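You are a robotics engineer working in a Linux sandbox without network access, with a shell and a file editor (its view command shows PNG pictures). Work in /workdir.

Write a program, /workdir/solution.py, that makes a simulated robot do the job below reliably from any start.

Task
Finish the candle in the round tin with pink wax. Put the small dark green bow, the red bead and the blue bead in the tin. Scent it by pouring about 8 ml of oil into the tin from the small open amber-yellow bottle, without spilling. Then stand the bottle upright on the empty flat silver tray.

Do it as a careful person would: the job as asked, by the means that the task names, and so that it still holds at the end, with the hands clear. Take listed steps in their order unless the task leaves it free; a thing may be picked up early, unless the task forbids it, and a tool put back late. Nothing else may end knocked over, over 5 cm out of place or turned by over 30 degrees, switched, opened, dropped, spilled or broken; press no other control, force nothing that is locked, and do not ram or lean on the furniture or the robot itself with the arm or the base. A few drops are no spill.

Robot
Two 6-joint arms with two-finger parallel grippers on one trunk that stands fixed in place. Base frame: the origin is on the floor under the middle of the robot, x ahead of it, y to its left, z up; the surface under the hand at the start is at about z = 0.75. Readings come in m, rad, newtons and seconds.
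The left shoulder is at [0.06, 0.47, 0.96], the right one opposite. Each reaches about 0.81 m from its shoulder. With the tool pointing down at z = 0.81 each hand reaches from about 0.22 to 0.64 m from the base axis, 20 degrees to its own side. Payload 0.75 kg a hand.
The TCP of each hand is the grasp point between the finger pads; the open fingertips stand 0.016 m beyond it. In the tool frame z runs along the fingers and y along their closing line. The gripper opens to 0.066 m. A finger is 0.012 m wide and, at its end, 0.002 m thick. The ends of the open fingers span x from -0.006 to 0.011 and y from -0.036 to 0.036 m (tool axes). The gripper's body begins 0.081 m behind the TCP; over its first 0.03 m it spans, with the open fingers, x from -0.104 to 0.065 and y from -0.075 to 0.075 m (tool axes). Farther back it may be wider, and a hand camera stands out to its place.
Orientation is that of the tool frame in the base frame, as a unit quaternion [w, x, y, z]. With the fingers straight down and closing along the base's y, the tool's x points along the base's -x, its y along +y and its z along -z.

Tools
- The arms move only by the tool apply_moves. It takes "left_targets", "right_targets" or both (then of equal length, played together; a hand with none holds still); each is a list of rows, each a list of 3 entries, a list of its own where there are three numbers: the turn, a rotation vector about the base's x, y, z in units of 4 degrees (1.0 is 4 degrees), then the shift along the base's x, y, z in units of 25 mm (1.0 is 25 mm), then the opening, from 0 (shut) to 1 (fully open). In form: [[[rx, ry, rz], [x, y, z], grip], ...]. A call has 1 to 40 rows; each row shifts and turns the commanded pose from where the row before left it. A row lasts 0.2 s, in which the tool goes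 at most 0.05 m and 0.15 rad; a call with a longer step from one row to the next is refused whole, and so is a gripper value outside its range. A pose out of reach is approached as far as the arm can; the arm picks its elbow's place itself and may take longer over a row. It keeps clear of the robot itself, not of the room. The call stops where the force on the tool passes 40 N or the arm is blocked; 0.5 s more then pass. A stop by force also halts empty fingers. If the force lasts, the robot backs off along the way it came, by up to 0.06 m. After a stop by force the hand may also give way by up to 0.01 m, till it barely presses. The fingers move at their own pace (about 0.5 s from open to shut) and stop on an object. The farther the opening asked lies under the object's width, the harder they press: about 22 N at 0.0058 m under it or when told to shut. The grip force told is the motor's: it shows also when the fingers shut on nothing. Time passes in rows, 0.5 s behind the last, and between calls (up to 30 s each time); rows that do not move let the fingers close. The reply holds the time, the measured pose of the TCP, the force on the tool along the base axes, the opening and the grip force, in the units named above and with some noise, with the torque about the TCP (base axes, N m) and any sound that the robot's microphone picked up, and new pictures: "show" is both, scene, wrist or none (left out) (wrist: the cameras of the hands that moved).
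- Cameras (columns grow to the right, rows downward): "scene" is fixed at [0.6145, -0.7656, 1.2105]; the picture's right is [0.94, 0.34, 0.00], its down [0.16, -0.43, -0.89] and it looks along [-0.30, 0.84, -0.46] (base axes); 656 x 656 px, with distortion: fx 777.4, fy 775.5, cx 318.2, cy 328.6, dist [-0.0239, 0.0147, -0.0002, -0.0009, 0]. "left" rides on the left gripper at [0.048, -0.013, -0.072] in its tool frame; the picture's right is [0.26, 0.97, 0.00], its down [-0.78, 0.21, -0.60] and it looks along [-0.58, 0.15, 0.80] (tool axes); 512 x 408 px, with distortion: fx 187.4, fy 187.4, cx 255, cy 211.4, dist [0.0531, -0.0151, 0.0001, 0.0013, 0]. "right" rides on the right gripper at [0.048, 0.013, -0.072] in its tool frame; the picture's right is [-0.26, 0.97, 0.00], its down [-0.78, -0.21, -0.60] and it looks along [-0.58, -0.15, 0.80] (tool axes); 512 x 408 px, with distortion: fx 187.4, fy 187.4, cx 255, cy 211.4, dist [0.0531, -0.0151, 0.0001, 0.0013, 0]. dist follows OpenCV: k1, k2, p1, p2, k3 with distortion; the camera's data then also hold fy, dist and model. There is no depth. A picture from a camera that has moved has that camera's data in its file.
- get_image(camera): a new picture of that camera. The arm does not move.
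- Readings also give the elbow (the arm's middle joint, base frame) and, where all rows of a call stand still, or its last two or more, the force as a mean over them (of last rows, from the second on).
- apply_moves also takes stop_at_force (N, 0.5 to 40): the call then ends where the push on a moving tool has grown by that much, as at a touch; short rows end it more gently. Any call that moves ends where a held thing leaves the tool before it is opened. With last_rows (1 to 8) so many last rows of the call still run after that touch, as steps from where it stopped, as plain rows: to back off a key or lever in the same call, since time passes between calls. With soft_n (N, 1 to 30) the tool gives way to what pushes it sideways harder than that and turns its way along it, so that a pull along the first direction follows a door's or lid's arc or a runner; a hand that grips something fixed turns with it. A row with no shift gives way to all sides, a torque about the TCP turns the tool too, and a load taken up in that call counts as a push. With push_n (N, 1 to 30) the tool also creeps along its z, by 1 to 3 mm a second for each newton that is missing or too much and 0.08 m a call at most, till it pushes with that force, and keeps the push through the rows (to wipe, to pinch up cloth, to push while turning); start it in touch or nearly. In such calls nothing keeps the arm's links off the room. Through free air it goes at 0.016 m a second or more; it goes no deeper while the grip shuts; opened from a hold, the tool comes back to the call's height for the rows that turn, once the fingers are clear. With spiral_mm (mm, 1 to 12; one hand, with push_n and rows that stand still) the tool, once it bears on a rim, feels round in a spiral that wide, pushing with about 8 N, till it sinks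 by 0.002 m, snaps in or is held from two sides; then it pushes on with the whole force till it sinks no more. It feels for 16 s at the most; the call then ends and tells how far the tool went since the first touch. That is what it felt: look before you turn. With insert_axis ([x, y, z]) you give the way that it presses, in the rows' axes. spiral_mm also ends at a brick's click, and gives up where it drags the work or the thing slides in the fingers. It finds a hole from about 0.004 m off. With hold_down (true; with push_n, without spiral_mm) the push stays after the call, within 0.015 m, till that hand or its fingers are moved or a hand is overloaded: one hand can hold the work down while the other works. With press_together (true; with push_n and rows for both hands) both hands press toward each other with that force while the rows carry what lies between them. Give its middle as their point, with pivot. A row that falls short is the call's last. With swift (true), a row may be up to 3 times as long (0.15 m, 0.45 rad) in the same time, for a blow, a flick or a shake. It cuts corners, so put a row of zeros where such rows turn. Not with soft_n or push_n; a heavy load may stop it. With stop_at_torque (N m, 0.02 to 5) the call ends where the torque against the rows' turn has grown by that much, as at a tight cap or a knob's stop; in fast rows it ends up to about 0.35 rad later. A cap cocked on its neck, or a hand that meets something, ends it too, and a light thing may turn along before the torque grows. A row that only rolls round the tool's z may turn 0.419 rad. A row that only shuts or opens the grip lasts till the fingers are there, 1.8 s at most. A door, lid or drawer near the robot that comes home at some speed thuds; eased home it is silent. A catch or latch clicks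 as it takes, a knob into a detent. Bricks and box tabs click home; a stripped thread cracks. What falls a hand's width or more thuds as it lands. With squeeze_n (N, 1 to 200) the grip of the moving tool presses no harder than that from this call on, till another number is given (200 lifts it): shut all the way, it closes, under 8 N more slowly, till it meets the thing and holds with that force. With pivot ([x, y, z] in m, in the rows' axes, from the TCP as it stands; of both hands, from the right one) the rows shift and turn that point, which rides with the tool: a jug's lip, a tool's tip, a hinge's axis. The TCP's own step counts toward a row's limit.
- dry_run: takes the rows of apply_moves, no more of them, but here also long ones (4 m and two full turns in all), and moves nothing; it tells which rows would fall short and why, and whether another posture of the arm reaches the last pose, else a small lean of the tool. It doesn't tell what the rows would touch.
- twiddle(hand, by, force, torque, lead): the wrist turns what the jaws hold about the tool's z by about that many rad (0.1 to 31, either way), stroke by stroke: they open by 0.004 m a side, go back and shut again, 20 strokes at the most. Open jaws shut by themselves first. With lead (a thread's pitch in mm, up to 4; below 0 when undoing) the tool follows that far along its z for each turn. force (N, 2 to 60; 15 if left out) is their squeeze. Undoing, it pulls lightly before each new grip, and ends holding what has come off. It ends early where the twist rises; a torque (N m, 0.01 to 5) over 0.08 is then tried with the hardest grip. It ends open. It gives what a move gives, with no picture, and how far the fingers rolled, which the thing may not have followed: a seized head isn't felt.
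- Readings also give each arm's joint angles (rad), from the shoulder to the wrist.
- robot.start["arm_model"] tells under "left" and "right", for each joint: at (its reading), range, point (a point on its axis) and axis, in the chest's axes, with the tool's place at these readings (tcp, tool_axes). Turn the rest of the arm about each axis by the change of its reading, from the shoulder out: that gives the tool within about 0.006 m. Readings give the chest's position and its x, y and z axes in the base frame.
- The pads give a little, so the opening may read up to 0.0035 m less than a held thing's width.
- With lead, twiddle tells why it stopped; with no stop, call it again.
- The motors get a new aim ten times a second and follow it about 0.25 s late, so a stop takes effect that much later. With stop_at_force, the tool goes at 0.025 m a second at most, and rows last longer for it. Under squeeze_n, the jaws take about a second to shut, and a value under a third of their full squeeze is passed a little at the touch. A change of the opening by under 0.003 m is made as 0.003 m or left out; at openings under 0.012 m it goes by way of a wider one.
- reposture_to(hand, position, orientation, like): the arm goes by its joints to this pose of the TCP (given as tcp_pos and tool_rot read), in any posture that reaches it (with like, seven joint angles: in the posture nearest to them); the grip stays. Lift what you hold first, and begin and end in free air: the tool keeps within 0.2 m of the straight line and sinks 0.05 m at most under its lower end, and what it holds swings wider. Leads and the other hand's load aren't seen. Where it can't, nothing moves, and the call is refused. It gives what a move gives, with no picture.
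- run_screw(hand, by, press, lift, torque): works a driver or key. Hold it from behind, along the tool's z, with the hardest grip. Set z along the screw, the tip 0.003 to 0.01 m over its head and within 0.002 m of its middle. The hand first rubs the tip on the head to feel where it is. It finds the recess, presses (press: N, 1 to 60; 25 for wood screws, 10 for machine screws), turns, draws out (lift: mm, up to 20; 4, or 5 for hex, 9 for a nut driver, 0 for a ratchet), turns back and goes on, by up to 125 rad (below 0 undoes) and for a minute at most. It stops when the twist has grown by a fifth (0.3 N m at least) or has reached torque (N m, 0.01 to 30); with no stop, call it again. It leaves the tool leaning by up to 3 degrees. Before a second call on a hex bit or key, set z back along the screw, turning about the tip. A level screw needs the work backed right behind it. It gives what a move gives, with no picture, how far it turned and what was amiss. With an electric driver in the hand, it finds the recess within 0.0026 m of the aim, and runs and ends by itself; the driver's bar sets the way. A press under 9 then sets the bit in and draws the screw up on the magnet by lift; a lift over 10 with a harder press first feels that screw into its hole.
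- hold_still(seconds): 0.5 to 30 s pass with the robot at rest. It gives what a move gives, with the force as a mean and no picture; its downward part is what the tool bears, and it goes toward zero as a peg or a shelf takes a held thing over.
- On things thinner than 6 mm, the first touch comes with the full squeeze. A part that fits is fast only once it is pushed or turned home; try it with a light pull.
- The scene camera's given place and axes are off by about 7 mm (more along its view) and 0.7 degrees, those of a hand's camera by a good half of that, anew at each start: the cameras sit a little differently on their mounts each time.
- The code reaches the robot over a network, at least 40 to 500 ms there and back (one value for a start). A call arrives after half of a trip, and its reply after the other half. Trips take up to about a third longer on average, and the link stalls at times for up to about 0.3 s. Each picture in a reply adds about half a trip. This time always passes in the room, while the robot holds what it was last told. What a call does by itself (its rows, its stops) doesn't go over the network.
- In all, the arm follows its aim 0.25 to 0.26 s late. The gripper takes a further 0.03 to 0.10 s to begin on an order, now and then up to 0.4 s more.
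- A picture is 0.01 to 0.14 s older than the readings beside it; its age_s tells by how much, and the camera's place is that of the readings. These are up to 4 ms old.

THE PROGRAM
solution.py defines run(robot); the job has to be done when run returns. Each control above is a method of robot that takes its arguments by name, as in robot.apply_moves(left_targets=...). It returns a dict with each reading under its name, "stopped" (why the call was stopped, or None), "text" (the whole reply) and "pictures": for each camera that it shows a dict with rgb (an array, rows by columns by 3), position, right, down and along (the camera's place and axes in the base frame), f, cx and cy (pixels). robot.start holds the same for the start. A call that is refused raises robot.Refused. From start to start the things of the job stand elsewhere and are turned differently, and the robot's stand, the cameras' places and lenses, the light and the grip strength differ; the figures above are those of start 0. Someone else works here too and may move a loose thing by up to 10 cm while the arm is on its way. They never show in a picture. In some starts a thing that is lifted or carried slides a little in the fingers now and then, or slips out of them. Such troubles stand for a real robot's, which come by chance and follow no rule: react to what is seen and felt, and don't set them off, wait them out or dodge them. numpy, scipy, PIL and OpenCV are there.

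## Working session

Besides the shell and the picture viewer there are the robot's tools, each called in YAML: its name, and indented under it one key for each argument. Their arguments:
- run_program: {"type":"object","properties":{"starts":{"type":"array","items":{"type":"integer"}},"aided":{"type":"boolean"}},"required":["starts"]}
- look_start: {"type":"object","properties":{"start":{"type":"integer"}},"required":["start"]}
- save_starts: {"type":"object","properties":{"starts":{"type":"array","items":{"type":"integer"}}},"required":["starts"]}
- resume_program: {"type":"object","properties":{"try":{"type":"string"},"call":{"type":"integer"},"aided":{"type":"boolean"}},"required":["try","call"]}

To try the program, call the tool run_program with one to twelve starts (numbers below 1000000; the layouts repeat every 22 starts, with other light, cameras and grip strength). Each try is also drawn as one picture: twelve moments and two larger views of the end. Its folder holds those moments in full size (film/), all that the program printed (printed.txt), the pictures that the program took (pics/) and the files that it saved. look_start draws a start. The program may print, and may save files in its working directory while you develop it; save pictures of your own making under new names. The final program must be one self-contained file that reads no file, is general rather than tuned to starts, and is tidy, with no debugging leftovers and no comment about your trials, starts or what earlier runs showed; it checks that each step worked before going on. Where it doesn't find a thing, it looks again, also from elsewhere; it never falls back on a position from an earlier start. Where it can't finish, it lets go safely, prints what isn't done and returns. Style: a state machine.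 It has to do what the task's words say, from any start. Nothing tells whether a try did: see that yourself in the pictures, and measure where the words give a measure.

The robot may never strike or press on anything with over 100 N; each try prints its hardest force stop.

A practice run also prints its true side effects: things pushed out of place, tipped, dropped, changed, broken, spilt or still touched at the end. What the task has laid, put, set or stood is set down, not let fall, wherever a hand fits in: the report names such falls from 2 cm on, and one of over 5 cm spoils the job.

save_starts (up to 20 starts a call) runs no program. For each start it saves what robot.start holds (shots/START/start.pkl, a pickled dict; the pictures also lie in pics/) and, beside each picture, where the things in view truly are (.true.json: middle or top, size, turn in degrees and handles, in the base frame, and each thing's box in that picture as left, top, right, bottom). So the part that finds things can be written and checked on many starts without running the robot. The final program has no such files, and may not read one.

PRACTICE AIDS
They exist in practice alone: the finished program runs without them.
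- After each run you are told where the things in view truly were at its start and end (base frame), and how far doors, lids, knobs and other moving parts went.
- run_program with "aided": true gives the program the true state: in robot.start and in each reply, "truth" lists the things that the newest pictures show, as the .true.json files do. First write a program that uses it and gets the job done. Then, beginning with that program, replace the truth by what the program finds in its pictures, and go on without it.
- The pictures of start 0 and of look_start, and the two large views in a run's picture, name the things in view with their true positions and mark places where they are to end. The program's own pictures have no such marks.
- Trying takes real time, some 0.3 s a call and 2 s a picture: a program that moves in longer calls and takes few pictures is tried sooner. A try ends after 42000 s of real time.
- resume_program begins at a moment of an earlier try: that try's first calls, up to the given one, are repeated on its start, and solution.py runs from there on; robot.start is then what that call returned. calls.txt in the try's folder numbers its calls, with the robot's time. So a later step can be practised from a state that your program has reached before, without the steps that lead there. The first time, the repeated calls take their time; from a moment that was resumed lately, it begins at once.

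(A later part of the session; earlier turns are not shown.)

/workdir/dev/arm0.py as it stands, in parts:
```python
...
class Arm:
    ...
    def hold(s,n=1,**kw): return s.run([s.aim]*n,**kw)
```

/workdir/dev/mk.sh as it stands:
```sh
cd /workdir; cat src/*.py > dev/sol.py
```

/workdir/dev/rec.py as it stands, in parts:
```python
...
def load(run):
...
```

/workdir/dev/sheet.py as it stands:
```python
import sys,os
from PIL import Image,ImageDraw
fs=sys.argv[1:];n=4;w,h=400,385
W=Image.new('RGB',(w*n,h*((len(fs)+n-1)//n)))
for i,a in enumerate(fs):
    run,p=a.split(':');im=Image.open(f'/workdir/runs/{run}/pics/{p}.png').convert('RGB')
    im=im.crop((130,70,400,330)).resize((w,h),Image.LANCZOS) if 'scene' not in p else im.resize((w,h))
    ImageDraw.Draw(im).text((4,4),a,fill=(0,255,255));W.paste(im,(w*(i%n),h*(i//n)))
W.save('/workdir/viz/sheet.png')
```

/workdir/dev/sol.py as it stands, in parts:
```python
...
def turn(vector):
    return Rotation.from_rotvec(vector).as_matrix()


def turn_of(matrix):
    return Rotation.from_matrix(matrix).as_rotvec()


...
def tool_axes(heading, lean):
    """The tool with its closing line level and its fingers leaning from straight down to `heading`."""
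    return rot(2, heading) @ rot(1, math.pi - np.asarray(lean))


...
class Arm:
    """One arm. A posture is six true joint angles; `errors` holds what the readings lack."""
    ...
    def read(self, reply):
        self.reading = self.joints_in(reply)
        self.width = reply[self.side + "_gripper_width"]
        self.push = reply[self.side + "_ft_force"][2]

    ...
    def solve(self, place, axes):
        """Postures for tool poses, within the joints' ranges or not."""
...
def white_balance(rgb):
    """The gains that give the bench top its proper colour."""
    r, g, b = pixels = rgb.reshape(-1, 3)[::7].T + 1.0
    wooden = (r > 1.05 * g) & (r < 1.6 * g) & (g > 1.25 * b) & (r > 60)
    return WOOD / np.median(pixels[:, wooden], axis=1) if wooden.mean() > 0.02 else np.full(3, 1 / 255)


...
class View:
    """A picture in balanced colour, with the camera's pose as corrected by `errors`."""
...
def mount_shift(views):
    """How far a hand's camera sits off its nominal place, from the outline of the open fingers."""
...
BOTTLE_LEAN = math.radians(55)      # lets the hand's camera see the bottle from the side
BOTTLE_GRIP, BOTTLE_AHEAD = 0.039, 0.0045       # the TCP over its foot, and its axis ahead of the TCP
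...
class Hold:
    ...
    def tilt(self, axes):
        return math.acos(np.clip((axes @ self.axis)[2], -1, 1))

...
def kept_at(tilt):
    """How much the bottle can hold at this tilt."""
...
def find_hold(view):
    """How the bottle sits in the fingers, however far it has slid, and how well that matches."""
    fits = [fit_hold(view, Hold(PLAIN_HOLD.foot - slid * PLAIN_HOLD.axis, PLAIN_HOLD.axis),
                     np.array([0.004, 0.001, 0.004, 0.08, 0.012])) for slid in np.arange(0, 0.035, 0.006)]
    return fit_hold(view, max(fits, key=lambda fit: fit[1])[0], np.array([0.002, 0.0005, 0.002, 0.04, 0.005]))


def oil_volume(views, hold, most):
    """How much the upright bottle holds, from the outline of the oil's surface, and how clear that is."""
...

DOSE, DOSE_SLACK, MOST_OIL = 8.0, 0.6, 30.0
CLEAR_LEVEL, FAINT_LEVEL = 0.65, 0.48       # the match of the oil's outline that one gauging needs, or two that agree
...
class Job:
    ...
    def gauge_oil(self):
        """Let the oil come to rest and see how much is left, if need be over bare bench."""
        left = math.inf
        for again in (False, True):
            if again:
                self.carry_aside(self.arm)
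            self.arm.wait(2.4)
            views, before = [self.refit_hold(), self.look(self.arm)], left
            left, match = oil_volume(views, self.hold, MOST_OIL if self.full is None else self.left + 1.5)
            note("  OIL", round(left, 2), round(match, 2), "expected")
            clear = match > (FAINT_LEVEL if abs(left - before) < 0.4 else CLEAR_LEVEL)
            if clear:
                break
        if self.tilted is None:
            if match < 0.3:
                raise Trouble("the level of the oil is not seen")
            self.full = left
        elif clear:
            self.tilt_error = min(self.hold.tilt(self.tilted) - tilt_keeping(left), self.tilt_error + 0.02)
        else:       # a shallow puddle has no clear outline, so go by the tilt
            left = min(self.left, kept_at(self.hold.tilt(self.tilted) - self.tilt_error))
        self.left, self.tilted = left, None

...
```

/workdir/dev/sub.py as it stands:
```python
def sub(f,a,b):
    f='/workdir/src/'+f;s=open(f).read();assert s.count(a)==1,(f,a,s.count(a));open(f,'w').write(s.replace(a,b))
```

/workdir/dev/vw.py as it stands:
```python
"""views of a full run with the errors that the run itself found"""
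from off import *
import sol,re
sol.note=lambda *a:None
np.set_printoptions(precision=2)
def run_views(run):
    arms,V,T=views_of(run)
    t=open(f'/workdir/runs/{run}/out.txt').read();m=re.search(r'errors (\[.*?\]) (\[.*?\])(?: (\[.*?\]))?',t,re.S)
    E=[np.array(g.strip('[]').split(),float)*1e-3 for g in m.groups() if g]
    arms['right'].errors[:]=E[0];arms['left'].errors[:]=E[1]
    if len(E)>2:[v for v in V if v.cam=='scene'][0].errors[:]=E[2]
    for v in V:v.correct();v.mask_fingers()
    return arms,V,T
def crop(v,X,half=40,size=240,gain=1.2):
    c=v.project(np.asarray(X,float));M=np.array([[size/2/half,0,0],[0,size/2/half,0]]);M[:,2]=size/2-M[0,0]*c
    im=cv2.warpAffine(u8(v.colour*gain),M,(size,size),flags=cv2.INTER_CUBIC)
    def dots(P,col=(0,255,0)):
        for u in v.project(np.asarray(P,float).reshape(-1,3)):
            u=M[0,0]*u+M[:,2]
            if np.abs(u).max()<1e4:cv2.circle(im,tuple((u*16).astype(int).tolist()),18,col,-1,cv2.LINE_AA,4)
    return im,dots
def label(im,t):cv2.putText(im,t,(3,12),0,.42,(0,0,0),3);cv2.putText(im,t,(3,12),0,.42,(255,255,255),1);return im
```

View /workdir/viz/sheet.png

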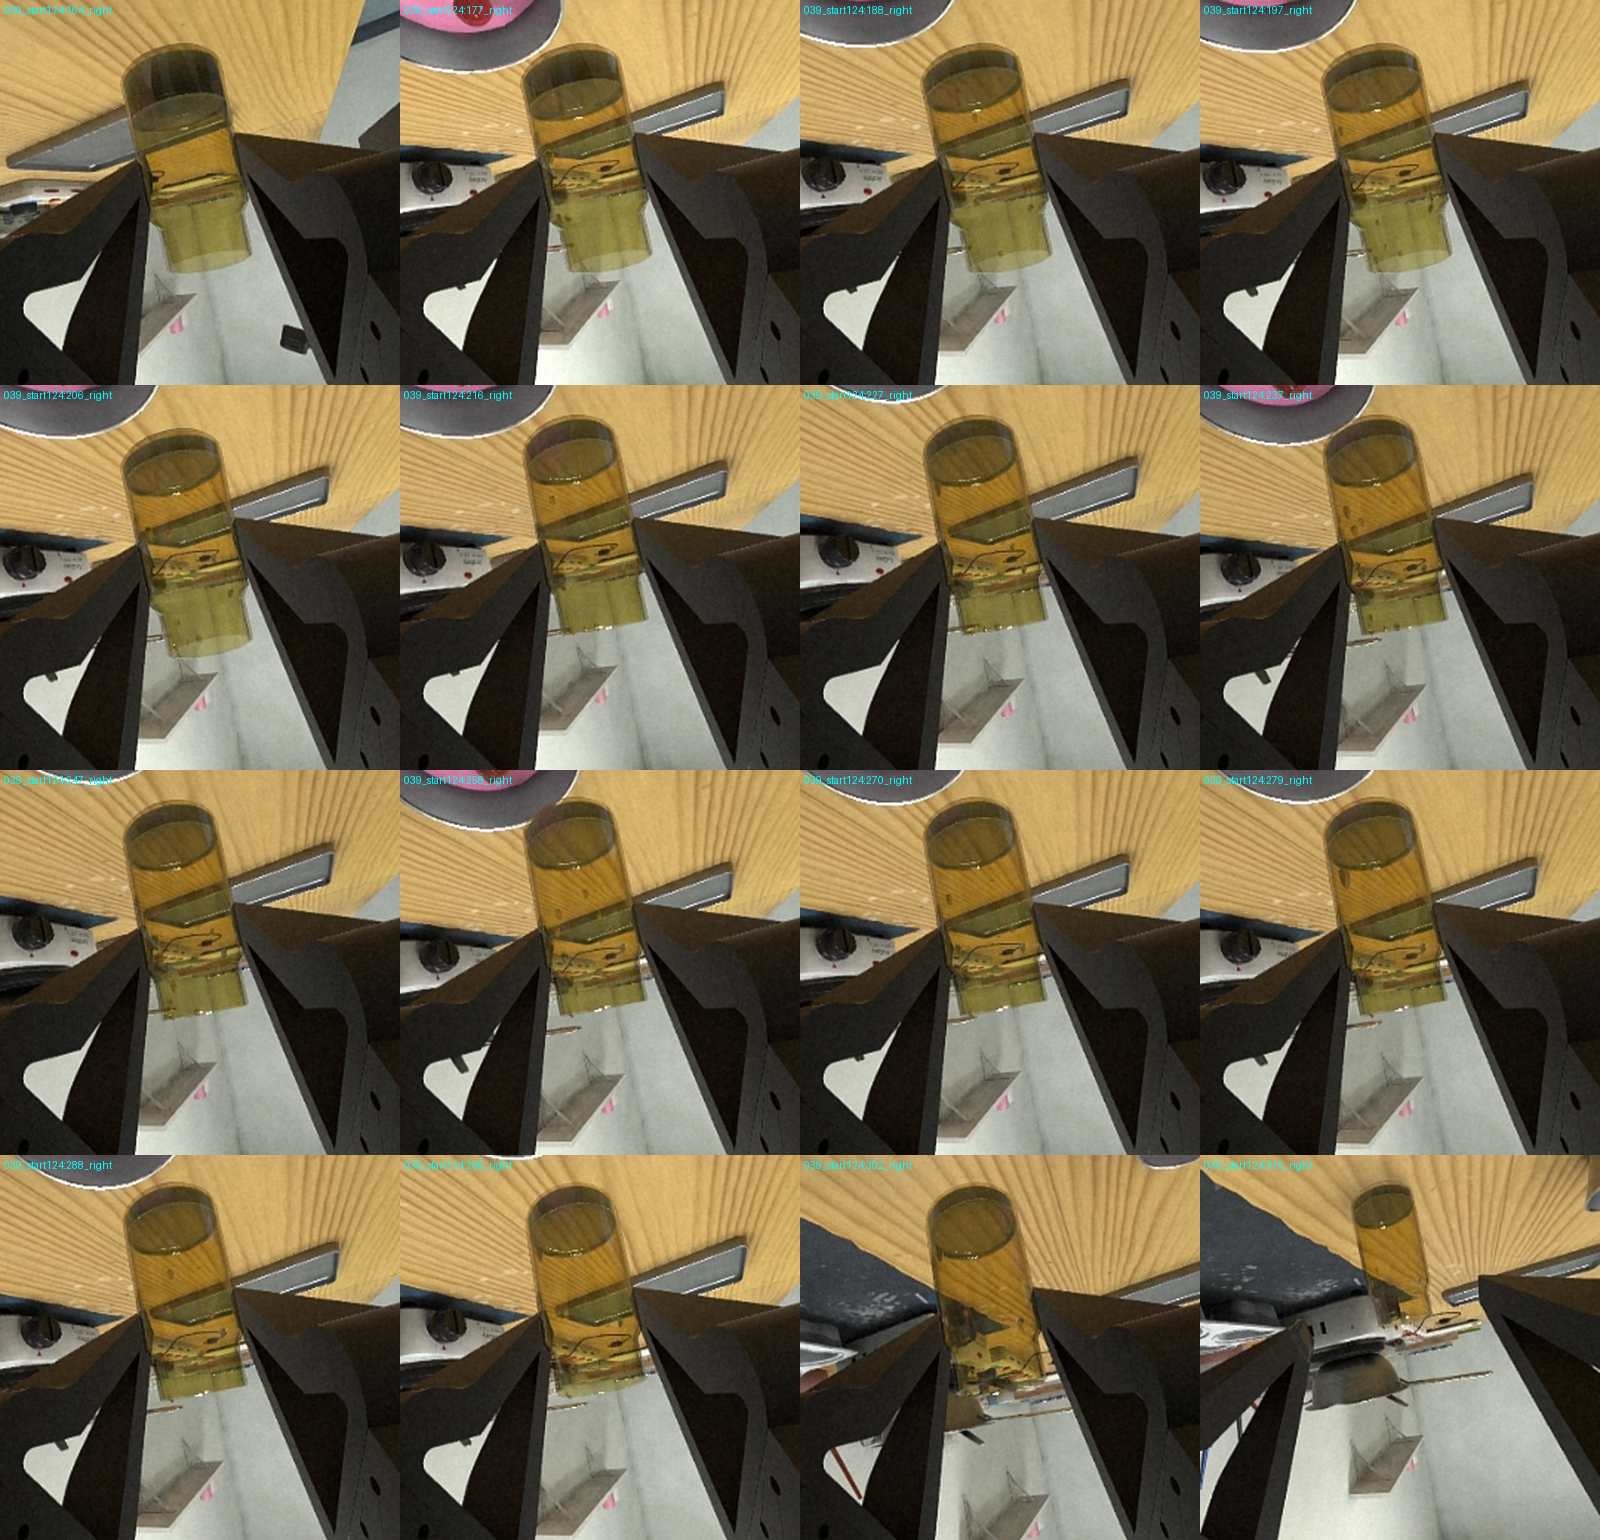

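```bash
cd /workdir/dev; cat ../runs/039_start124/pics/177_right.json | cut -c1-900; echo; cat > regauge.py <<'P'
import sys,json,glob,numpy as np,cv2,sol,math
from sol import *
sol.note=lambda *a:None
np.set_printoptions(precision=2,suppress=True,linewidth=200)
run,side=sys.argv[1:3];first=int(sys.argv[3]);m=1 if side=='right' else -1
def pic(f):
    d=json.load(open(f[:-4]+'.json'));d=d.get('camera',d) if isinstance(d.get('camera'),dict) else d
    d['rgb']=cv2.imread(f)[...,::-1].copy();return d
C=np.array([[-0.26*m,0.97,0],[-0.78,-0.21*m,-0.60],[-0.58,-0.15*m,0.80]]).T;C=turn(turn_of(C));cp=np.array([.048,.013*m,-.072])
arm=Arm.__new__(Arm);arm.side=side;arm.mirror=m;arm.errors=np.zeros(15);arm.mount=np.zeros(3)
F=sorted(glob.glob(f'/workdir/runs/{run}/pics/*_{side}.png'))
gains=white_balance(pic(F[0])['rgb'])
def view(f,w):
    d=pic(f);R=turn(turn_of(np.array([d['right'],d['down'],d['along']]).T))@C.T;p=np.array(d['position'])-R@cp
    arm.reading=arm.solve(p,R);arm.width=w
    return View(d,gains,arm.errors,arm)
arm.errors[12:]=mount_shift([view(f,.0659) for f in F[1:9]])
for f in F:
    n=int(f.split('/')[-1][:3])
    if n<first:continue
    v=view(f,.033);h,hm=find_hold(v);vol,mt=oil_volume([v],h,14)
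    print(n,'hold',tool_axes(0,BOTTLE_LEAN)@(h.foot+BOTTLE_GRIP*h.axis)*1e3,np.degrees(tool_axes(0,BOTTLE_LEAN)@h.axis)[:2],round(hm,2),'oil %.2f %.2f'%(vol,mt),'tcp',v.tool[0]*1e3)
P
python3 regauge.py 039_start124 right 160; python3 regauge.py 039_start126 left 165
```

```text
{"position": [0.3885, -0.2103, 0.8315], "right": [-0.8878, 0.41, 0.2091], "down": [0.177, -0.1154, 0.9775], "along": [0.4248, 0.9048, 0.0299], "f": 187.4, "cx": 255.0, "cy": 211.4, "fy": 187.4, "dist": [0.0531, -0.0151, 0.0001, 0.0013, 0], "model": "radial", "age_s": 0.032}

160 hold [ 3.83 -0.09 -1.3 ] [ 1.27 -0.58] 0.63 oil 11.52 0.85 tcp [330.98 -17.37 835.15]
163 hold [ 3.8  -0.12 -1.29] [ 1.34 -0.47] 0.63 oil 11.44 0.83 tcp [331.01 -17.89 835.26]
164 hold [ 3.8  -0.11 -1.3 ] [ 1.27 -0.48] 0.63 oil 11.44 0.84 tcp [331.02 -17.99 835.35]
166 hold [ 3.91 -0.14 -1.45] [ 0.88 -0.14] 0.61 oil 11.51 0.84 tcp [ 426.96 -125.63  836.9 ]
167 hold [ 3.9  -0.15 -1.44] [ 0.76 -0.11] 0.61 oil 11.45 0.85 tcp [ 427.21 -125.6   836.93]
176 hold [ 3.98 -0.28 -1.34] [-0.01  0.63] 0.54 oil 7.37 0.81 tcp [ 425.41 -130.96  830.94]
177 hold [ 3.74 -0.27 -1.39] [0.15 0.59] 0.58 oil 7.54 0.81 tcp [ 425.41 -130.96  830.93]
178 hold [ 3.79 -0.27 -1.33] [0.11 0.55] 0.57 oil 7.44 0.81 tcp [ 425.41 -130.96  830.93]
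179 hold [ 3.84 -0.28 -1.34] [0.16 0.56] 0.56 oil 7.47 0.81 tcp [ 425.41 -130.96  830.93]
187 hold [ 3.82 -0.13 -1.28] [ 1.39 -0.38] 0.61 oil 4.70 0.84 tcp [ 430.88 -120.15  833.77]
188 hold [ 3.79 -0.13 -1.23] [ 1.42 -0.46] 0.62 oil 4.66 0.83 tcp [ 430.88 -120.16  833.76]
189 hold [ 3.75 -0.14 -1.26] [ 1.45 -0.38] 0.63 oil 4.73 0.84 tcp [ 430.89 -120.16  833.66]
196 hold [ 3.66 -0.19 -1.18] [ 1.56 -0.17] 0.61 oil 4.59 0.80 tcp [ 430.88 -120.63  832.42]
197 hold [ 3.8  -0.16 -1.24] [ 1.42 -0.29] 0.61 oil 4.54 0.83 tcp [ 430.87 -120.52  832.44]
198 hold [ 3.65 -0.23 -1.11] [ 1.54 -0.05] 0.61 oil 4.53 0.78 tcp [ 430.97 -120.52  832.45]
205 hold [ 3.87 -0.17 -1.23] [ 1.66 -0.18] 0.61 oil 4.14 0.77 tcp [ 430.66 -120.22  831.59]
206 hold [ 3.86 -0.17 -1.21] [ 1.67 -0.2 ] 0.6 oil 4.11 0.79 tcp [ 430.75 -120.21  831.72]
207 hold [ 3.75 -0.17 -1.2 ] [ 1.49 -0.23] 0.61 oil 4.11 0.80 tcp [ 430.85 -120.21  831.72]
215 hold [ 6.3  -0.21 -7.83] [-3.73 -0.6 ] 0.64 oil 4.24 0.81 tcp [ 429.72 -122.5   832.74]
216 hold [ 6.33 -0.22 -7.73] [-3.79 -0.41] 0.63 oil 4.11 0.79 tcp [ 429.72 -122.6   832.74]
217 hold [ 6.23 -0.16 -7.75] [-3.87 -0.63] 0.64 oil 4.15 0.80 tcp [ 429.72 -122.6   832.74]
226 hold [ 6.38 -0.11 -7.54] [-3.56 -0.35] 0.61 oil 3.90 0.73 tcp [ 438.27 -126.66  846.6 ]
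227 hold [ 6.43 -0.19 -7.58] [-3.57 -0.32] 0.61 oil 3.92 0.71 tcp [ 438.38 -126.66  846.73]
228 hold [ 6.28 -0.16 -7.62] [-3.39 -0.52] 0.63 oil 4.09 0.72 tcp [ 438.38 -126.56  846.74]
236 hold [ 6.43 -0.68 -7.87] [-3.48 -0.58] 0.66 oil 4.24 0.60 tcp [ 432.38 -129.16  835.29]
237 hold [ 6.31 -0.35 -7.78] [-3.59 -0.31] 0.66 oil 4.17 0.69 tcp [ 432.38 -129.06  835.3 ]
238 hold [ 6.31 -0.66 -7.95] [-4.01 -0.61] 0.67 oil 4.18 0.61 tcp [ 432.48 -129.06  835.31]
246 hold [ 6.53 -0.08 -7.69] [-3.63 -0.36] 0.6 oil 3.90 0.73 tcp [ 437.51 -126.59  846.87]
247 hold [ 6.26 -0.15 -7.73] [-3.96 -0.38] 0.63 oil 4.01 0.75 tcp [ 437.71 -126.49  847.12]
248 hold [ 6.49 -0.13 -7.72] [-3.98 -0.33] 0.61 oil 3.81 0.77 tcp [ 437.7  -126.49  847.24]
257 hold [ 6.72 -0.61 -9.04] [-4.26 -0.58] 0.67 oil 4.28 0.62 tcp [ 433.67 -127.97  834.32]
258 hold [ 7.39 -0.77 -9.64] [-4.66 -0.74] 0.67 oil 4.30 0.59 tcp [ 433.67 -127.88  834.32]
260 hold [ 6.01 -0.27 -9.3 ] [-6.72 -0.5 ] 0.62 oil 3.95 0.67 tcp [ 443.3  -128.71  842.27]
261 hold [ 6.83 -0.44 -8.87] [-4.27 -0.77] 0.61 oil 4.00 0.66 tcp [ 443.76 -128.72  842.82]
269 hold [ 7.48 -0.54 -9.26] [-4.11 -0.98] 0.58 oil 4.03 0.72 tcp [ 433.92 -128.9   844.03]
270 hold [ 7.39 -0.53 -9.18] [-4.12 -0.87] 0.56 oil 3.95 0.71 tcp [ 434.12 -128.89  844.28]
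271 hold [ 7.22 -0.55 -9.23] [-4.34 -0.96] 0.59 oil 4.04 0.71 tcp [ 434.22 -128.79  844.29]
278 hold [ 7.98 -0.7  -9.71] [-4.34 -0.99] 0.59 oil 3.97 0.65 tcp [ 438.81 -126.77  842.31]
279 hold [ 7.94 -0.69 -9.63] [-4.4  -1.14] 0.59 oil 3.93 0.65 tcp [ 438.92 -126.77  842.43]
281 hold [ 7.   -0.36 -9.48] [-5.82 -0.74] 0.63 oil 3.75 0.64 tcp [ 439.27 -126.73  842.58]
287 hold [ 6.73 -0.42 -9.48] [-5.79 -0.81] 0.64 oil 4.06 0.70 tcp [ 439.22 -126.73  841.53]
288 hold [ 7.72 -0.7  -9.69] [-4.78 -1.08] 0.6 oil 4.05 0.69 tcp [ 439.23 -126.73  841.52]
289 hold [ 7.6  -0.72 -9.65] [-4.91 -1.01] 0.61 oil 4.03 0.69 tcp [ 439.23 -126.73  841.51]
297 hold [  7.12  -0.69 -10.  ] [-10.01  -0.85] 0.6 oil 3.33 0.56 tcp [ 445.39 -124.97  850.34]
298 hold [  6.81  -0.26 -10.99] [-12.15  -0.44] 0.57 oil 3.56 0.61 tcp [ 445.59 -124.87  850.69]
301 hold [ 13.42   0.19 -12.5 ] [-4.61  0.65] 0.56 oil 4.32 0.50 tcp [ 535.27 -183.24  846.41]
302 hold [ 13.37   0.22 -12.67] [-5.58  0.4 ] 0.55 oil 4.22 0.54 tcp [ 535.37 -183.24  846.43]
315 hold [ 8.92  0.27 -9.9 ] [-5.22 -0.55] 0.3 oil 9.69 0.33 tcp [ 565.45 -242.88  830.9 ]
317 hold [ 31.34  -0.58 -18.69] [-1.43  0.28] 0.75 oil 2.36 0.76 tcp [ 568.55 -210.87  808.92]
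323 hold [2.35 1.38 1.31] [2.73 0.68] 0.6 oil 2.94 0.80 tcp [ 574.78 -182.53  789.48]
330 hold [ 3.49  0.24 -0.38] [1.22 0.58] 0.67 oil 3.68 0.86 tcp [ 570.73 -184.57  834.77]
333 hold [ 2.81 -0.3  -0.01] [1.77 0.07] 0.67 oil 3.84 0.84 tcp [ 421.29 -131.71  836.36]
334 hold [ 2.61 -0.24  0.1 ] [1.6  0.18] 0.65 oil 3.85 0.86 tcp [ 420.45 -131.83  835.56]
340 hold [ 2.37 -0.15  0.25] [1.68 0.12] 0.63 oil 3.73 0.84 tcp [ 418.51 -132.78  833.97]
341 hold [ 2.61 -0.19  0.14] [1.55 0.09] 0.64 oil 3.69 0.84 tcp [ 418.61 -132.78  833.98]
343 hold [ 3.04 -0.15  0.04] [ 1.72 -0.11] 0.72 oil 3.40 0.80 tcp [401.58 122.4  835.79]
350 hold [ 16.61  -1.2  -10.37] [-3.43  0.36] 0.25 oil 9.26 0.41 tcp [401.04  67.55 829.85]
353 hold [  4.02   0.38 -20.1 ] [-0.27 -0.08] 0.17 oil 6.06 0.13 tcp [ 297.68 -441.89 1012.93]
165 hold [ 2.26 -0.04 -2.61] [-1.49 -0.93] 0.63 oil 11.72 0.86 tcp [361.4   -1.77 831.25]
168 hold [ 2.29 -0.01 -2.67] [-1.67 -0.71] 0.63 oil 11.74 0.85 tcp [360.61  -1.37 831.92]
169 hold [ 2.22 -0.03 -2.62] [-1.71 -0.83] 0.63 oil 11.71 0.85 tcp [360.5   -1.38 832.12]
171 hold [ 2.57 -0.23 -2.35] [-0.08 -0.32] 0.59 oil 11.60 0.87 tcp [ 384.94 -126.46  830.96]
172 hold [ 2.54 -0.3  -2.36] [-0.1  -0.36] 0.58 oil 11.64 0.87 tcp [ 384.99 -126.67  831.09]
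173 hold [ 2.55 -0.23 -2.38] [-0.08 -0.35] 0.59 oil 11.64 0.87 tcp [ 384.98 -126.77  831.1 ]
182 hold [ 2.55 -0.35 -2.34] [ 0.03 -0.11] 0.59 oil 7.89 0.84 tcp [ 390.98 -129.55  828.46]
183 hold [ 2.57 -0.35 -2.35] [-0.02 -0.1 ] 0.59 oil 7.87 0.83 tcp [ 391.08 -129.65  828.48]
184 hold [ 2.48 -0.31 -2.31] [ 0.14 -0.23] 0.59 oil 7.88 0.84 tcp [ 391.08 -129.65  828.48]
191 hold [ 1.11  0.15 -4.4 ] [-0.11  0.47] 0.67 oil 5.13 0.72 tcp [ 391.18 -129.96  827.37]
192 hold [ 1.04  0.13 -4.44] [-0.32  0.45] 0.67 oil 5.15 0.72 tcp [ 391.28 -130.06  827.5 ]
193 hold [ 1.08  0.12 -4.41] [-0.14  0.5 ] 0.67 oil 5.15 0.72 tcp [ 391.28 -130.07  827.51]
201 hold [ 1.16  0.08 -4.45] [-0.29  0.45] 0.67 oil 4.69 0.69 tcp [ 396.98 -130.5   827.81]
202 hold [ 1.08  0.08 -4.43] [-0.44  0.44] 0.67 oil 4.69 0.68 tcp [ 396.98 -130.5   827.83]
203 hold [ 1.13  0.09 -4.42] [-0.17  0.39] 0.68 oil 4.72 0.69 tcp [ 397.08 -130.5   827.83]
211 hold [ 0.44  0.13 -4.43] [0.59 0.5 ] 0.64 oil 13.48 0.28 tcp [ 399.24 -134.27  838.78]
212 hold [ 0.49  0.11 -4.37] [0.66 0.5 ] 0.63 oil 13.35 0.26 tcp [ 399.34 -134.37  839.14]
216 hold [-0.04 -0.19 -4.66] [-1.73  0.69] 0.61 oil 10.58 0.25 tcp [339.64 -87.74 831.18]
217 hold [-0.04 -0.18 -4.64] [-1.65  0.68] 0.61 oil 10.51 0.24 tcp [339.55 -87.64 831.38]
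219 hold [ 0.48  0.1  -4.2 ] [0.81 0.53] 0.63 oil 10.50 0.27 tcp [ 396.97 -134.02  834.99]
220 hold [ 0.52  0.06 -4.24] [0.53 0.53] 0.63 oil 11.71 0.24 tcp [ 397.17 -134.13  835.13]
228 hold [ 0.57  0.17 -4.19] [1.07 0.35] 0.62 oil 8.98 0.25 tcp [ 397.62 -131.63  834.02]
229 hold [ 0.46  0.15 -4.23] [0.92 0.38] 0.63 oil 8.62 0.20 tcp [ 397.81 -131.73  834.38]
233 hold [-0.06 -0.22 -4.62] [-1.47  0.66] 0.63 oil 7.09 0.19 tcp [337.99 -83.58 827.31]
234 hold [-0.03 -0.22 -4.64] [-1.53  0.73] 0.61 oil 7.33 0.20 tcp [338.   -83.58 827.41]
236 hold [ 0.33  0.11 -4.4 ] [0.58 0.51] 0.63 oil 9.45 0.23 tcp [ 396.85 -134.7   835.33]
237 hold [ 0.45  0.11 -4.27] [0.72 0.48] 0.63 oil 11.29 0.21 tcp [ 396.57 -135.04  833.94]
248 hold [ 0.19  0.05 -4.29] [0.81 0.47] 0.67 oil 6.54 0.33 tcp [ 399.65 -135.11  846.87]
249 hold [ 0.17  0.05 -4.33] [0.59 0.47] 0.67 oil 6.25 0.33 tcp [ 399.63 -135.11  847.21]
252 hold [-0.1  -0.15 -4.68] [-1.94  0.87] 0.64 oil 7.35 0.23 tcp [338.8  -88.12 837.1 ]
253 hold [-0.09 -0.15 -4.66] [-1.87  0.9 ] 0.63 oil 9.69 0.27 tcp [338.7  -88.12 837.2 ]
256 hold [ 0.5   0.12 -4.26] [0.87 0.44] 0.62 oil 11.68 0.20 tcp [ 395.5  -133.79  837.5 ]
257 hold [ 0.43  0.13 -4.27] [0.81 0.51] 0.63 oil 1.40 0.22 tcp [ 395.7  -133.79  837.63]
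265 hold [ 0.52 -0.23 -5.92] [-2.44  0.8 ] 0.68 oil 10.67 0.22 tcp [ 398.39 -127.46  824.6 ]
266 hold [ 0.52 -0.21 -5.92] [-2.54  0.71] 0.69 oil 5.53 0.19 tcp [ 398.49 -127.56  824.63]
269 hold [ 0.44 -0.29 -6.18] [-2.22  0.81] 0.61 oil 11.87 0.27 tcp [337.76 -84.81 829.05]
270 hold [ 0.46 -0.3  -6.16] [-2.2   0.86] 0.6 oil 12.48 0.22 tcp [337.66 -84.71 829.25]
272 hold [ 0.45 -0.04 -6.04] [-1.41  0.41] 0.62 oil 13.14 0.23 tcp [ 404.13 -138.07  840.1 ]
274 hold [ 0.52 -0.03 -5.9 ] [-1.96  0.38] 0.7 oil 13.17 0.16 tcp [ 399.97 -130.03  828.76]
275 hold [ 0.4  -0.15 -5.96] [-2.02  0.55] 0.7 oil 13.39 0.18 tcp [ 400.2  -130.34  829.21]
282 hold [ 4.66 -0.16 -6.87] [-3.89  0.41] 0.65 oil 3.97 0.17 tcp [ 401.3  -131.49  830.1 ]
283 hold [ 4.64 -0.18 -6.85] [-4.39  0.44] 0.65 oil 3.68 0.19 tcp [ 401.39 -131.59  830.11]
286 hold [ 4.68 -0.34 -6.94] [-4.35  0.95] 0.62 oil 13.68 0.18 tcp [338.48 -81.11 827.74]
287 hold [ 4.69 -0.34 -6.93] [-4.38  0.93] 0.62 oil 13.31 0.21 tcp [338.43 -81.24 828.08]
290 hold [ 4.58 -0.14 -6.63] [-3.    0.41] 0.65 oil 13.49 0.24 tcp [ 405.01 -136.75  840.81]
291 hold [ 4.38 -0.15 -6.71] [-3.55  0.45] 0.67 oil 12.73 0.21 tcp [ 405.   -136.96  840.97]
298 hold [ 4.75 -0.15 -6.65] [-4.2  0.4] 0.73 oil 13.39 0.20 tcp [ 404.22 -131.53  825.75]
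299 hold [ 4.89 -0.04 -6.6 ] [-4.53  0.38] 0.72 oil 12.61 0.19 tcp [ 404.22 -131.53  825.87]
303 hold [ 4.52 -0.27 -6.98] [-4.33  0.48] 0.62 oil 13.21 0.19 tcp [338.49 -84.11 836.19]
304 hold [ 4.64 -0.3  -6.98] [-4.34  0.64] 0.62 oil 13.38 0.20 tcp [338.49 -84.01 836.3 ]
306 hold [ 6.01  0.06 -9.13] [-5.32  0.5 ] 0.66 oil 11.57 0.21 tcp [ 405.92 -136.99  839.34]
307 hold [ 6.01  0.1  -9.05] [-5.35  0.37] 0.67 oil 0.57 0.29 tcp [ 405.9  -137.21  839.46]
315 hold [ 5.67  0.07 -9.21] [-4.72  0.34] 0.67 oil 12.42 0.14 tcp [ 411.02 -132.6   836.09]
316 hold [ 4.79  0.01 -9.84] [-6.78  0.29] 0.66 oil 13.42 0.15 tcp [ 411.12 -132.6   836.1 ]
319 hold [ 4.64 -0.62 -9.67] [-6.74  0.45] 0.59 oil 12.28 0.16 tcp [339.49 -82.11 832.12]
320 hold [ 4.6  -0.59 -9.65] [-6.61  0.34] 0.59 oil 9.33 0.12 tcp [339.36 -82.01 832.23]
322 hold [ 5.41  0.05 -9.12] [-3.73  0.55] 0.63 oil 11.92 0.22 tcp [ 409.3  -135.27  842.97]
323 hold [ 5.57  0.06 -9.21] [-4.14  0.47] 0.62 oil 13.49 0.20 tcp [ 409.87 -135.79  843.41]
331 hold [  8.11  -0.01 -10.77] [-8.01  0.63] 0.7 oil 11.88 0.25 tcp [ 410.7  -130.6   838.64]
332 hold [  8.08   0.01 -10.76] [-7.85  0.6 ] 0.69 oil 11.02 0.26 tcp [ 410.71 -130.7   838.89]
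335 hold [  7.29  -0.54 -11.28] [-8.93  0.88] 0.55 oil 7.59 0.12 tcp [342.44 -76.5  832.5 ]
336 hold [  7.09  -0.54 -11.21] [-8.78  0.79] 0.55 oil 13.92 0.11 tcp [342.54 -76.4  832.71]
347 hold [  8.74   0.58 -27.02] [-1.97 -0.31] 0.26 oil 11.21 0.12 tcp [282.25  -6.25 827.1 ]
349 hold [ 28.81  -0.45 -17.9 ] [-2.45 -0.56] 0.6 oil 8.10 0.23 tcp [259.64 -29.68 801.42]
351 hold [ 4.01 -0.23 -0.81] [ 1.36 -0.82] 0.51 oil 12.98 0.27 tcp [243.41 -49.46 783.91]
354 hold [ 1.85  0.16 -1.24] [-0.52 -0.  ] 0.6 oil 9.59 0.40 tcp [243.54 -51.38 822.06]
357 hold [ 1.52 -0.14 -2.03] [-1.99  0.28] 0.65 oil 13.81 0.23 tcp [ 395.54 -133.18  832.76]
358 hold [ 1.49 -0.19 -2.06] [-2.17  0.37] 0.65 oil 13.78 0.25 tcp [ 395.75 -133.28  832.77]
365 hold [ 1.57 -0.15 -1.97] [-1.85  0.16] 0.65 oil 3.49 0.26 tcp [ 396.95 -134.83  827.71]
366 hold [ 1.53 -0.15 -1.96] [-1.82  0.19] 0.65 oil 3.61 0.24 tcp [ 397.06 -134.83  827.71]
370 hold [ 1.47 -0.34 -2.16] [-3.14  0.59] 0.64 oil 11.59 0.19 tcp [337.4  -82.26 821.57]
371 hold [ 1.47 -0.32 -2.15] [-2.96  0.51] 0.63 oil 11.41 0.18 tcp [337.41 -82.26 821.67]
373 hold [ 1.66 -0.16 -1.96] [-1.65  0.42] 0.66 oil 10.74 0.26 tcp [ 401.23 -142.44  836.87]
375 hold [ 1.44 -0.12 -2.02] [-1.87  0.24] 0.64 oil 12.63 0.20 tcp [ 395.24 -133.74  824.66]
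377 hold [ 1.78 -0.25 -1.9 ] [-2.3   0.56] 0.7 oil 13.43 0.23 tcp [ 403.06 -136.56  820.56]
378 hold [ 1.71 -0.3  -1.92] [-2.44  0.57] 0.71 oil 13.56 0.27 tcp [ 403.04 -136.56  820.74]
379 hold [ 1.72 -0.28 -1.92] [-2.43  0.5 ] 0.71 oil 13.62 0.22 tcp [ 403.04 -136.56  820.85]
383 hold [ 1.8  -0.23 -1.94] [-2.    0.49] 0.7 oil 13.45 0.25 tcp [ 402.61 -137.42  822.28]
390 hold [ 1.72 -0.14 -2.06] [-1.84  0.23] 0.67 oil 12.53 0.28 tcp [ 407.42 -142.91  843.61]
391 hold [ 1.71 -0.14 -2.05] [-1.77  0.21] 0.66 oil 12.21 0.27 tcp [ 407.52 -143.02  843.96]
395 hold [ 1.57 -0.12 -2.01] [-1.82  0.45] 0.69 oil 1.78 0.24 tcp [435.02 -34.77 849.62]
396 hold [ 1.52 -0.1  -2.04] [-1.84  0.41] 0.67 oil 2.40 0.40 tcp [435.13 -34.65 849.83]
398 hold [ 1.84 -0.16 -1.89] [-2.02  0.5 ] 0.74 oil 0.62 0.28 tcp [416.5  158.29 852.86]
405 hold [ 7.02 -0.26 -6.61] [4.28 0.06] 0.18 oil 6.29 0.29 tcp [360.47 164.16 840.66]
407 hold [ -0.16  -0.17 -22.14] [1.8  0.16] 0.13 oil 13.57 0.06 tcp [ 303.03  451.16 1009.15]
```

```bash
cd /workdir; python3 dev/sheet.py $(for i in 169 183 192 202 212 217 229 358; do echo 039_start126:${i}_left; done); sed -n 170,200p runs/039_start126/calls.txt | tr '\n' ';'
```

```text
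170 257.4 s apply_moves;171 260.0 s apply_moves;172 262.7 s apply_moves;173 267.9 s apply_moves;174 270.9 s apply_moves;175 271.0 s get_image;176 271.8 s get_image;177 272.0 s get_image;178 272.9 s apply_moves;179 276.6 s apply_moves;180 279.2 s apply_moves;181 281.9 s apply_moves;182 286.9 s apply_moves;183 289.9 s apply_moves;184 290.0 s get_image;185 290.8 s get_image;186 293.6 s apply_moves;187 296.7 s apply_moves;188 296.8 s get_image;189 297.6 s get_image;190 300.8 s apply_moves;191 300.9 s get_image;192 301.7 s get_image;193 302.6 s apply_moves;194 306.3 s apply_moves;195 309.1 s apply_moves;196 311.8 s apply_moves;197 316.8 s apply_moves;198 319.8 s apply_moves;199 319.9 s get_image;200 320.8 s get_image;
```

View /workdir/viz/sheet.png

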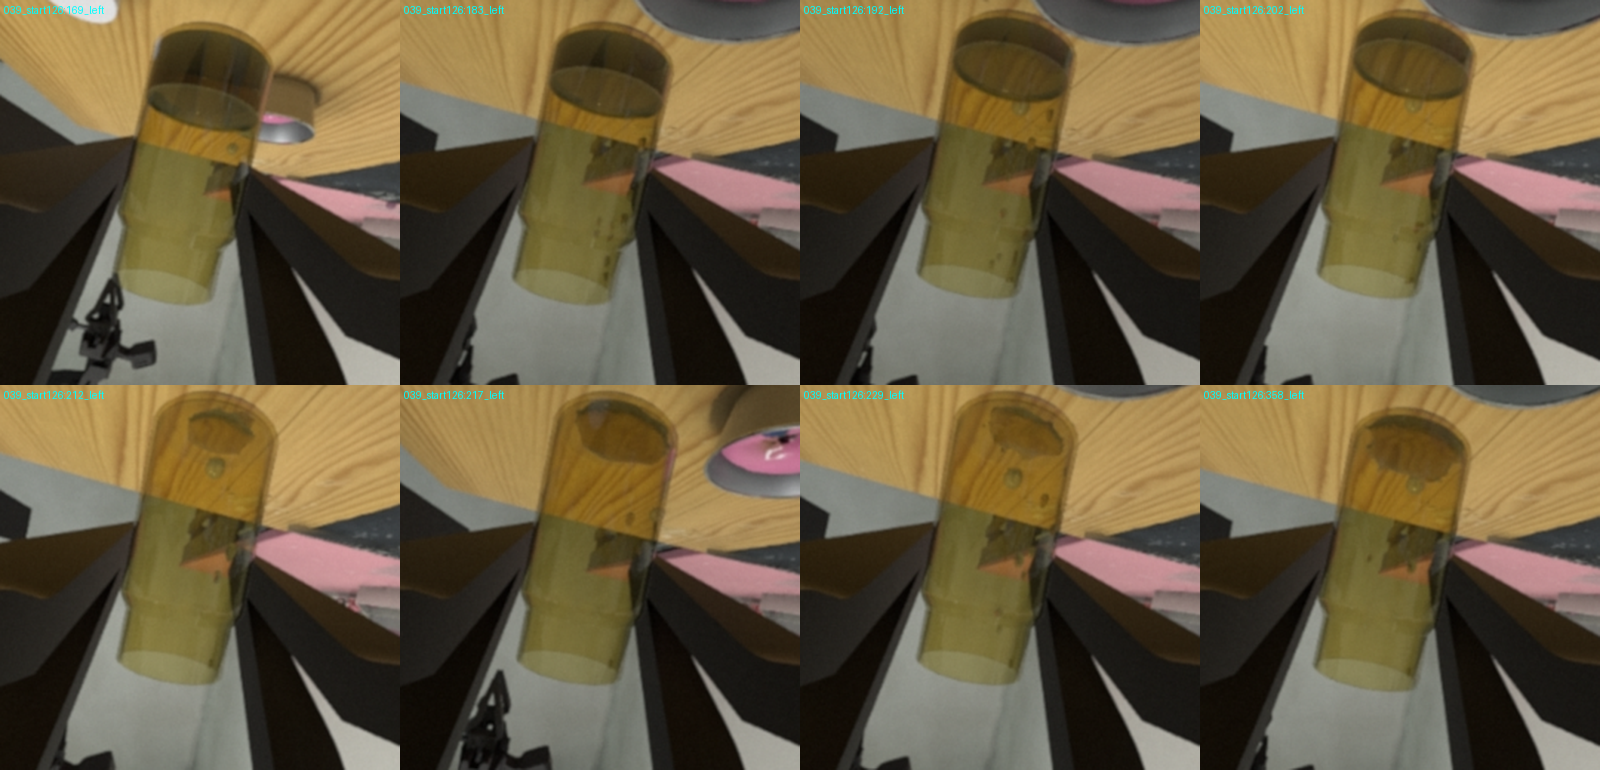

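```bash
cd /workdir; python3 - <<'P'
import re,glob
for f in sorted(glob.glob('runs/0*_start*/out.txt')):
    L=open(f).read().splitlines()
    S=[l.strip() for l in L if re.match(r'\s+(OIL|POUR|TRUE)',l)]
    O=[re.match(r'OIL (\S+) (\S+)',l) for l in S]
    try:low=any(m and (float(m[2])<0.45 or float(m[1])<2.9) for m in O)
    except Exception:continue
    if low:
        print(f.split('/')[1],' | '.join(re.sub(r' lip.*| expected.*|from \S+ ','',s) for s in S)[:520])
P
```

```text
012_start44 OIL 11.45 0.88 | POUR [88.77 88.69  0.  ] keep 6.25 | OIL 4.18 0.68 | POUR [89.54 89.19 -2.36] keep 3.49 | OIL 4.05 0.69 | POUR [90.69 90.73 -1.21] keep 3.48 | OIL 2.38 0.66
012_start45 OIL 10.48 0.88 | POUR [89.96 89.61  0.  ] keep 5.28 | OIL 5.35 0.89 | POUR [92.78 92.82 -0.27] keep 2.62 | OIL 3.25 0.76 | POUR [93.82 93.81  0.61] keep 2.52 | OIL 2.87 0.75
013_start46 OIL 10.4 0.89 | POUR [88.62 88.77  0.  ] keep 6.4 | TRUE tilt 89 | OIL 5.22 0.82 | POUR [91.93 91.43 -1.26] keep 2.54 | TRUE tilt 92 | OIL 2.38 0.69
013_start47 OIL 10.59 0.82 | POUR [88.42 88.43  0.  ] keep 6.59 | TRUE tilt 89 | OIL 5.91 0.72 | POUR [92.15 92.3  -0.72] keep 2.76 | TRUE tilt 90 | OIL 4.86 0.82 | POUR [94.86 95.37  1.92] keep 2.7 | TRUE tilt 91 | OIL 3.94 0.61 | POUR [97.03 96.48  4.02] keep 2.66 | TRUE tilt 93 | OIL 2.74 0.58
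013_start48 OIL 10.64 0.88 | POUR [88.38 88.21  0.  ] keep 6.64 | TRUE tilt 88 | OIL 6.24 0.78 | POUR [92.22 92.16 -0.58] keep 2.82 | TRUE tilt 93 | OIL 2.08 0.68
013_start50 OIL 11.45 0.88 | POUR [87.55 87.22  0.  ] keep 7.45 | TRUE tilt 87 | OIL 7.32 0.89 | POUR [91.24 91.08 -0.47] keep 3.65 | TRUE tilt 91 | OIL 6.54 0.89 | POUR [94.37 93.98  2.61] keep 3.61 | TRUE tilt 96 | OIL 1.8 0.58
013_start51 OIL 10.67 0.9 | POUR [88.35 88.22  0.  ] keep 6.67 | TRUE tilt 88 | OIL 5.03 0.89 | POUR [90.83 90.65 -2.  ] keep 2.78 | TRUE tilt 88 | OIL 6.23 0.77 | POUR [94.61 95.07  1.86] keep 2.84 | TRUE tilt 95 | OIL 24.28 0.66 | POUR [103.78 104.03  21.69] keep 13.47 | TRUE tilt 104 | OIL 26.47 0.49 | POUR [104.   103.67  32.39] keep 14.57 | TRUE tilt 99 | OIL 26.8 0.65 | POUR [104.   103.18  32.29] keep 14.73 | TRUE tilt 104 | OIL 15.65 0.11 | OIL 15.56 0.11 | OIL 28.47 0.49 | POUR [104.   105.23  33.16] keep 15.57 | TRUE
015_start52 OIL 10.62 0.9 | POUR [88.4  87.93  0.  ] keep 6.62 | TRUE tilt 87 | OIL 6.9 0.82 | POUR [92.35 91.94 -0.42] keep 2.83 | TRUE tilt 88 | OIL 4.92 0.75 | POUR [92.69 93.14 -0.21] keep 2.73 | TRUE tilt 91 | OIL 2.77 0.66
015_start53 OIL 10.77 0.8 | POUR [88.23 88.3   0.  ] keep 6.77 | TRUE tilt 88 | OIL 6.6 0.9 | POUR [92.17 92.17 -0.42] keep 2.97 | TRUE tilt 92 | OIL 3.45 0.79 | POUR [92.75 92.69 -0.05] keep 2.81 | TRUE tilt 93 | OIL 2.46 0.72
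015_start54 OIL 10.71 0.71 | POUR [88.3  88.46  0.  ] keep 6.71 | TRUE tilt 88 | OIL 6.76 0.82 | POUR [93.48 93.22  0.82] keep 2.91 | TRUE tilt 92 | OIL 3.45 0.58 | POUR [93.18 93.29  0.29] keep 2.74 | TRUE tilt 93 | OIL 2.0 0.62
015_start55 OIL 10.75 0.9 | POUR [88.25 87.82  0.  ] keep 6.75 | TRUE tilt 89 | OIL 5.03 0.61 | POUR [91.08 90.57 -1.64] keep 2.87 | TRUE tilt 87 | OIL 6.18 0.67 | POUR [92.15 91.49 -0.49] keep 2.93 | TRUE tilt 89 | OIL 5.15 0.84 | POUR [92.69 91.86 -0.02] keep 2.87 | TRUE tilt 91 | OIL 2.67 0.84
017_start54 OIL 10.69 0.93 | POUR [88.33 88.23  0.  ] keep 6.69 | TRUE tilt 87 | OIL 7.32 0.82 | POUR [92.48 92.59 -0.17] keep 2.92 | TRUE tilt 92 | OIL 3.58 0.74 | POUR [93.88 93.85  0.97] keep 2.73 | TRUE tilt 93 | OIL 3.26 0.81 | POUR [93.8  93.67  0.88] keep 2.71 | TRUE tilt 93 | OIL 3.31 0.61 | POUR [94.01 93.5   1.09] keep 2.72 | TRUE tilt 94 | OIL 3.55 0.69 | POUR [95.14 95.22  2.24] keep 2.73 | TRUE tilt 95 | OIL 3.46 0.45 | OIL 0.89 0.61
017_start55 OIL 10.77 0.89 | POUR [88.23 88.13  0.  ] keep 6.77 | TRUE tilt 88 | OIL 6.05 0.92 | POUR [91.67 91.63 -0.96] keep 2.94 | TRUE tilt 92 | OIL 4.75 0.75 | POUR [92.91 92.66  0.19] keep 2.87 | TRUE tilt 92 | OIL 2.31 0.66
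017_start61 OIL 10.46 0.98 | POUR [88.56 88.55  0.  ] keep 6.46 | TRUE tilt 88 | OIL 5.59 0.92 | POUR [92.2  92.28 -0.87] keep 2.62 | TRUE tilt 92 | OIL 2.98 0.86 | POUR [93.54 93.14  0.28] keep 2.49 | TRUE tilt 91 | OIL 3.16 0.91 | POUR [92.66 92.44 -0.59] keep 2.5 | TRUE tilt 92 | OIL 2.97 0.88 | POUR [92.99 93.1  -0.28] keep 2.49 | TRUE tilt 93 | OIL 2.07 0.85
017_start62 OIL 10.61 0.93 | POUR [88.4  88.27  0.  ] keep 6.61 | TRUE tilt 87 | OIL 7.5 0.87 | POUR [92.95 92.88  0.22] keep 2.86 | TRUE tilt 92 | OIL 3.33 0.82 | POUR [93.85 93.86  0.84] keep 2.65 | TRUE tilt 93 | OIL 2.16 0.45 | OIL 3.1 0.79
017_start64 OIL 10.9 0.85 | POUR [88.11 88.1   0.  ] keep 6.9 | TRUE tilt 89 | OIL 5.89 0.77 | POUR [92.21 92.27 -0.28] keep 3.05 | TRUE tilt 92 | OIL 3.61 0.76 | POUR [93.01 93.08  0.38] keep 2.93 | TRUE tilt 93 | OIL 2.7 0.73
017_start65 OIL 10.56 0.96 | POUR [88.46 88.52  0.  ] keep 6.56 | TRUE tilt 89 | OIL 6.05 0.81 | POUR [92.3  92.26 -0.61] keep 2.73 | TRUE tilt 93 | OIL 3.11 0.7 | POUR [93.55 93.14  0.43] keep 2.58 | TRUE tilt 93 | OIL 2.38 0.65
018_start44 OIL 10.66 0.9 | POUR [88.21 88.25  0.  ] keep 6.8 | TRUE tilt 88 | OIL 6.83 0.85 | POUR [95.   94.92  0.28] keep 1.6 | TRUE tilt 95 | OIL 4.37 0.47 | OIL 4.55 0.33
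018_start63 OIL 10.92 0.83 | POUR [88.21 88.41  0.  ] keep 6.8 | TRUE tilt 88 | OIL 6.83 0.88 | POUR [93.42 93.61 -0.13] keep 2.3 | TRUE tilt 93 | OIL 2.23 0.49 | OIL 3.37 0.82
028_start91 OIL 11.35 0.77 | POUR [88.07 88.56  0.  ] keep 7.35 | TRUE tilt 85 | OIL 8.94 0.78 | POUR [90.76 90.63 -1.58] keep 3.35 | TRUE tilt 91 | OIL 4.92 0.58 | OIL 4.77 0.49 | POUR [91.89 91.75 -0.44] keep 3.35 | TRUE tilt 90 | OIL 4.66 0.7 | POUR [92.99 93.03  0.66] keep 3.35 | TRUE tilt 91 | OIL 4.15 0.73 | POUR [94.13 93.79  1.8 ] keep 3.35 | TRUE tilt 91 | OIL 4.05 0.71 | POUR [94.03 93.58  1.7 ] keep 3.35 | TRUE tilt 92 | OIL 4.02 0.7 | POUR [94.72 94.11  2.39] keep 3.35 | TRUE tilt 92 | OIL 4.01 0.69 | POUR [94.37 9
038_start101 OIL 11.01 0.8 | POUR [88.41 88.55  0.  ] keep 7.01 | TRUE tilt 88 | OIL 7.23 0.83 | POUR [93.47 93.27  0.7 ] keep 3.01 | TRUE tilt 92 | OIL 3.92 0.76 | POUR [94.28 94.24  1.51] keep 3.01 | TRUE tilt 93 | OIL 3.68 0.76 | POUR [94.57 94.28  1.81] keep 3.01 | TRUE tilt 94 | OIL 2.87 0.67
038_start114 OIL 12.17 0.85 | POUR [87.31 87.34  0.  ] keep 8.17 | TRUE tilt 87 | OIL 9.49 0.87 | POUR [92.39 92.37  1.03] keep 4.17 | TRUE tilt 94 | OIL 2.75 0.5 | OIL 2.61 0.55
```

```bash
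cd /workdir/dev; cat > ed.py <<'P'
from sub import sub
sub('j_job.py','DOSE, DOSE_SLACK, MOST_OIL = 8.0, 0.6, 30.0','DOSE, DOSE_SLACK, MOST_OIL = 8.0, 0.8, 30.0')
sub('j_job.py','''        left = math.inf
        for again''','''        left, poured_with = math.inf, self.hold
        for again''')
sub('j_job.py','''            left = min(self.left, kept_at(self.hold.tilt(self.tilted) - self.tilt_error))
''','''            tilt = max(hold.tilt(self.tilted) for hold in (poured_with, self.hold))
            left = min(self.left, kept_at(tilt - self.tilt_error))
''')
P
python3 ed.py; sh mk.sh; python3 - <<'P'
import sol,math
for t in range(86,100):print(t,round(sol.kept_at(math.radians(t)),2),end=' | ')
P
echo; python3 hist.py 040_start115 "tin"; cat hist.py; grep -A12 "== approach bottle" ../runs/040_start115/out.txt | cut -c1-150; grep -E "worth" ../runs/040_start115/out.txt | tail -2
```

```text
86 9.61 | 87 8.5 | 88 7.42 | 89 6.39 | 90 5.56 | 91 4.48 | 92 3.61 | 93 2.82 | 94 2.12 | 95 1.53 | 96 1.12 | 97 0.83 | 98 0.63 | 99 0.48 | 
0  tin [ 556. -106.  763.] 0
152 pour:bottle tin [ 560. -104.  763.] 0
"""true motion of things through an aided run"""
from vw import *
run=sys.argv[1];L=load(run);last={}
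for i,e in enumerate(L):
    for t in e['r'].get('truth') or []:
        k=[k for k,n in TN.items() if n==t['name']]
        if k and k[0] in sys.argv[2].split(','):
            c=np.array(t['centre']);k=k[0]
            if k not in last or length(c-last[k])>.0015:print(i,e['tag'],k,c*1e3,t.get('tilt'));last[k]=c
== approach bottle right call 128 cpu 13
  travel 33 [0.45 1.63 7.2 ] [ 0.87  0.75  1.5  -1.68  0.36  1.94] top 0.832
  see bottle right [577.94  -3.44] moved [5.54 3.86] 0.79
== grasp bottle right call 130 cpu 13
  reach [-0.26  0.42  1.06]
  fit [-2.56 -0.95  1.42] 0.6
  reach [ 0.06  0.19 -0.77]
  fit [-1.75 -1.22  1.5 ] 0.52
  reach [ 0.63 -0.38  0.72]
  closed 0.0336
  hold [ 0.3  -0.79 -2.31] [-0.34 -0.22] 0.6 0.0336
== deliver bottle right call 142 cpu 14
  see tin scene [ 556.11 -103.16] moved [ 1.41 -1.49] 0.83
  worth right [0.26 0.8  0.58]
  worth left [-inf -inf  0.9]
```

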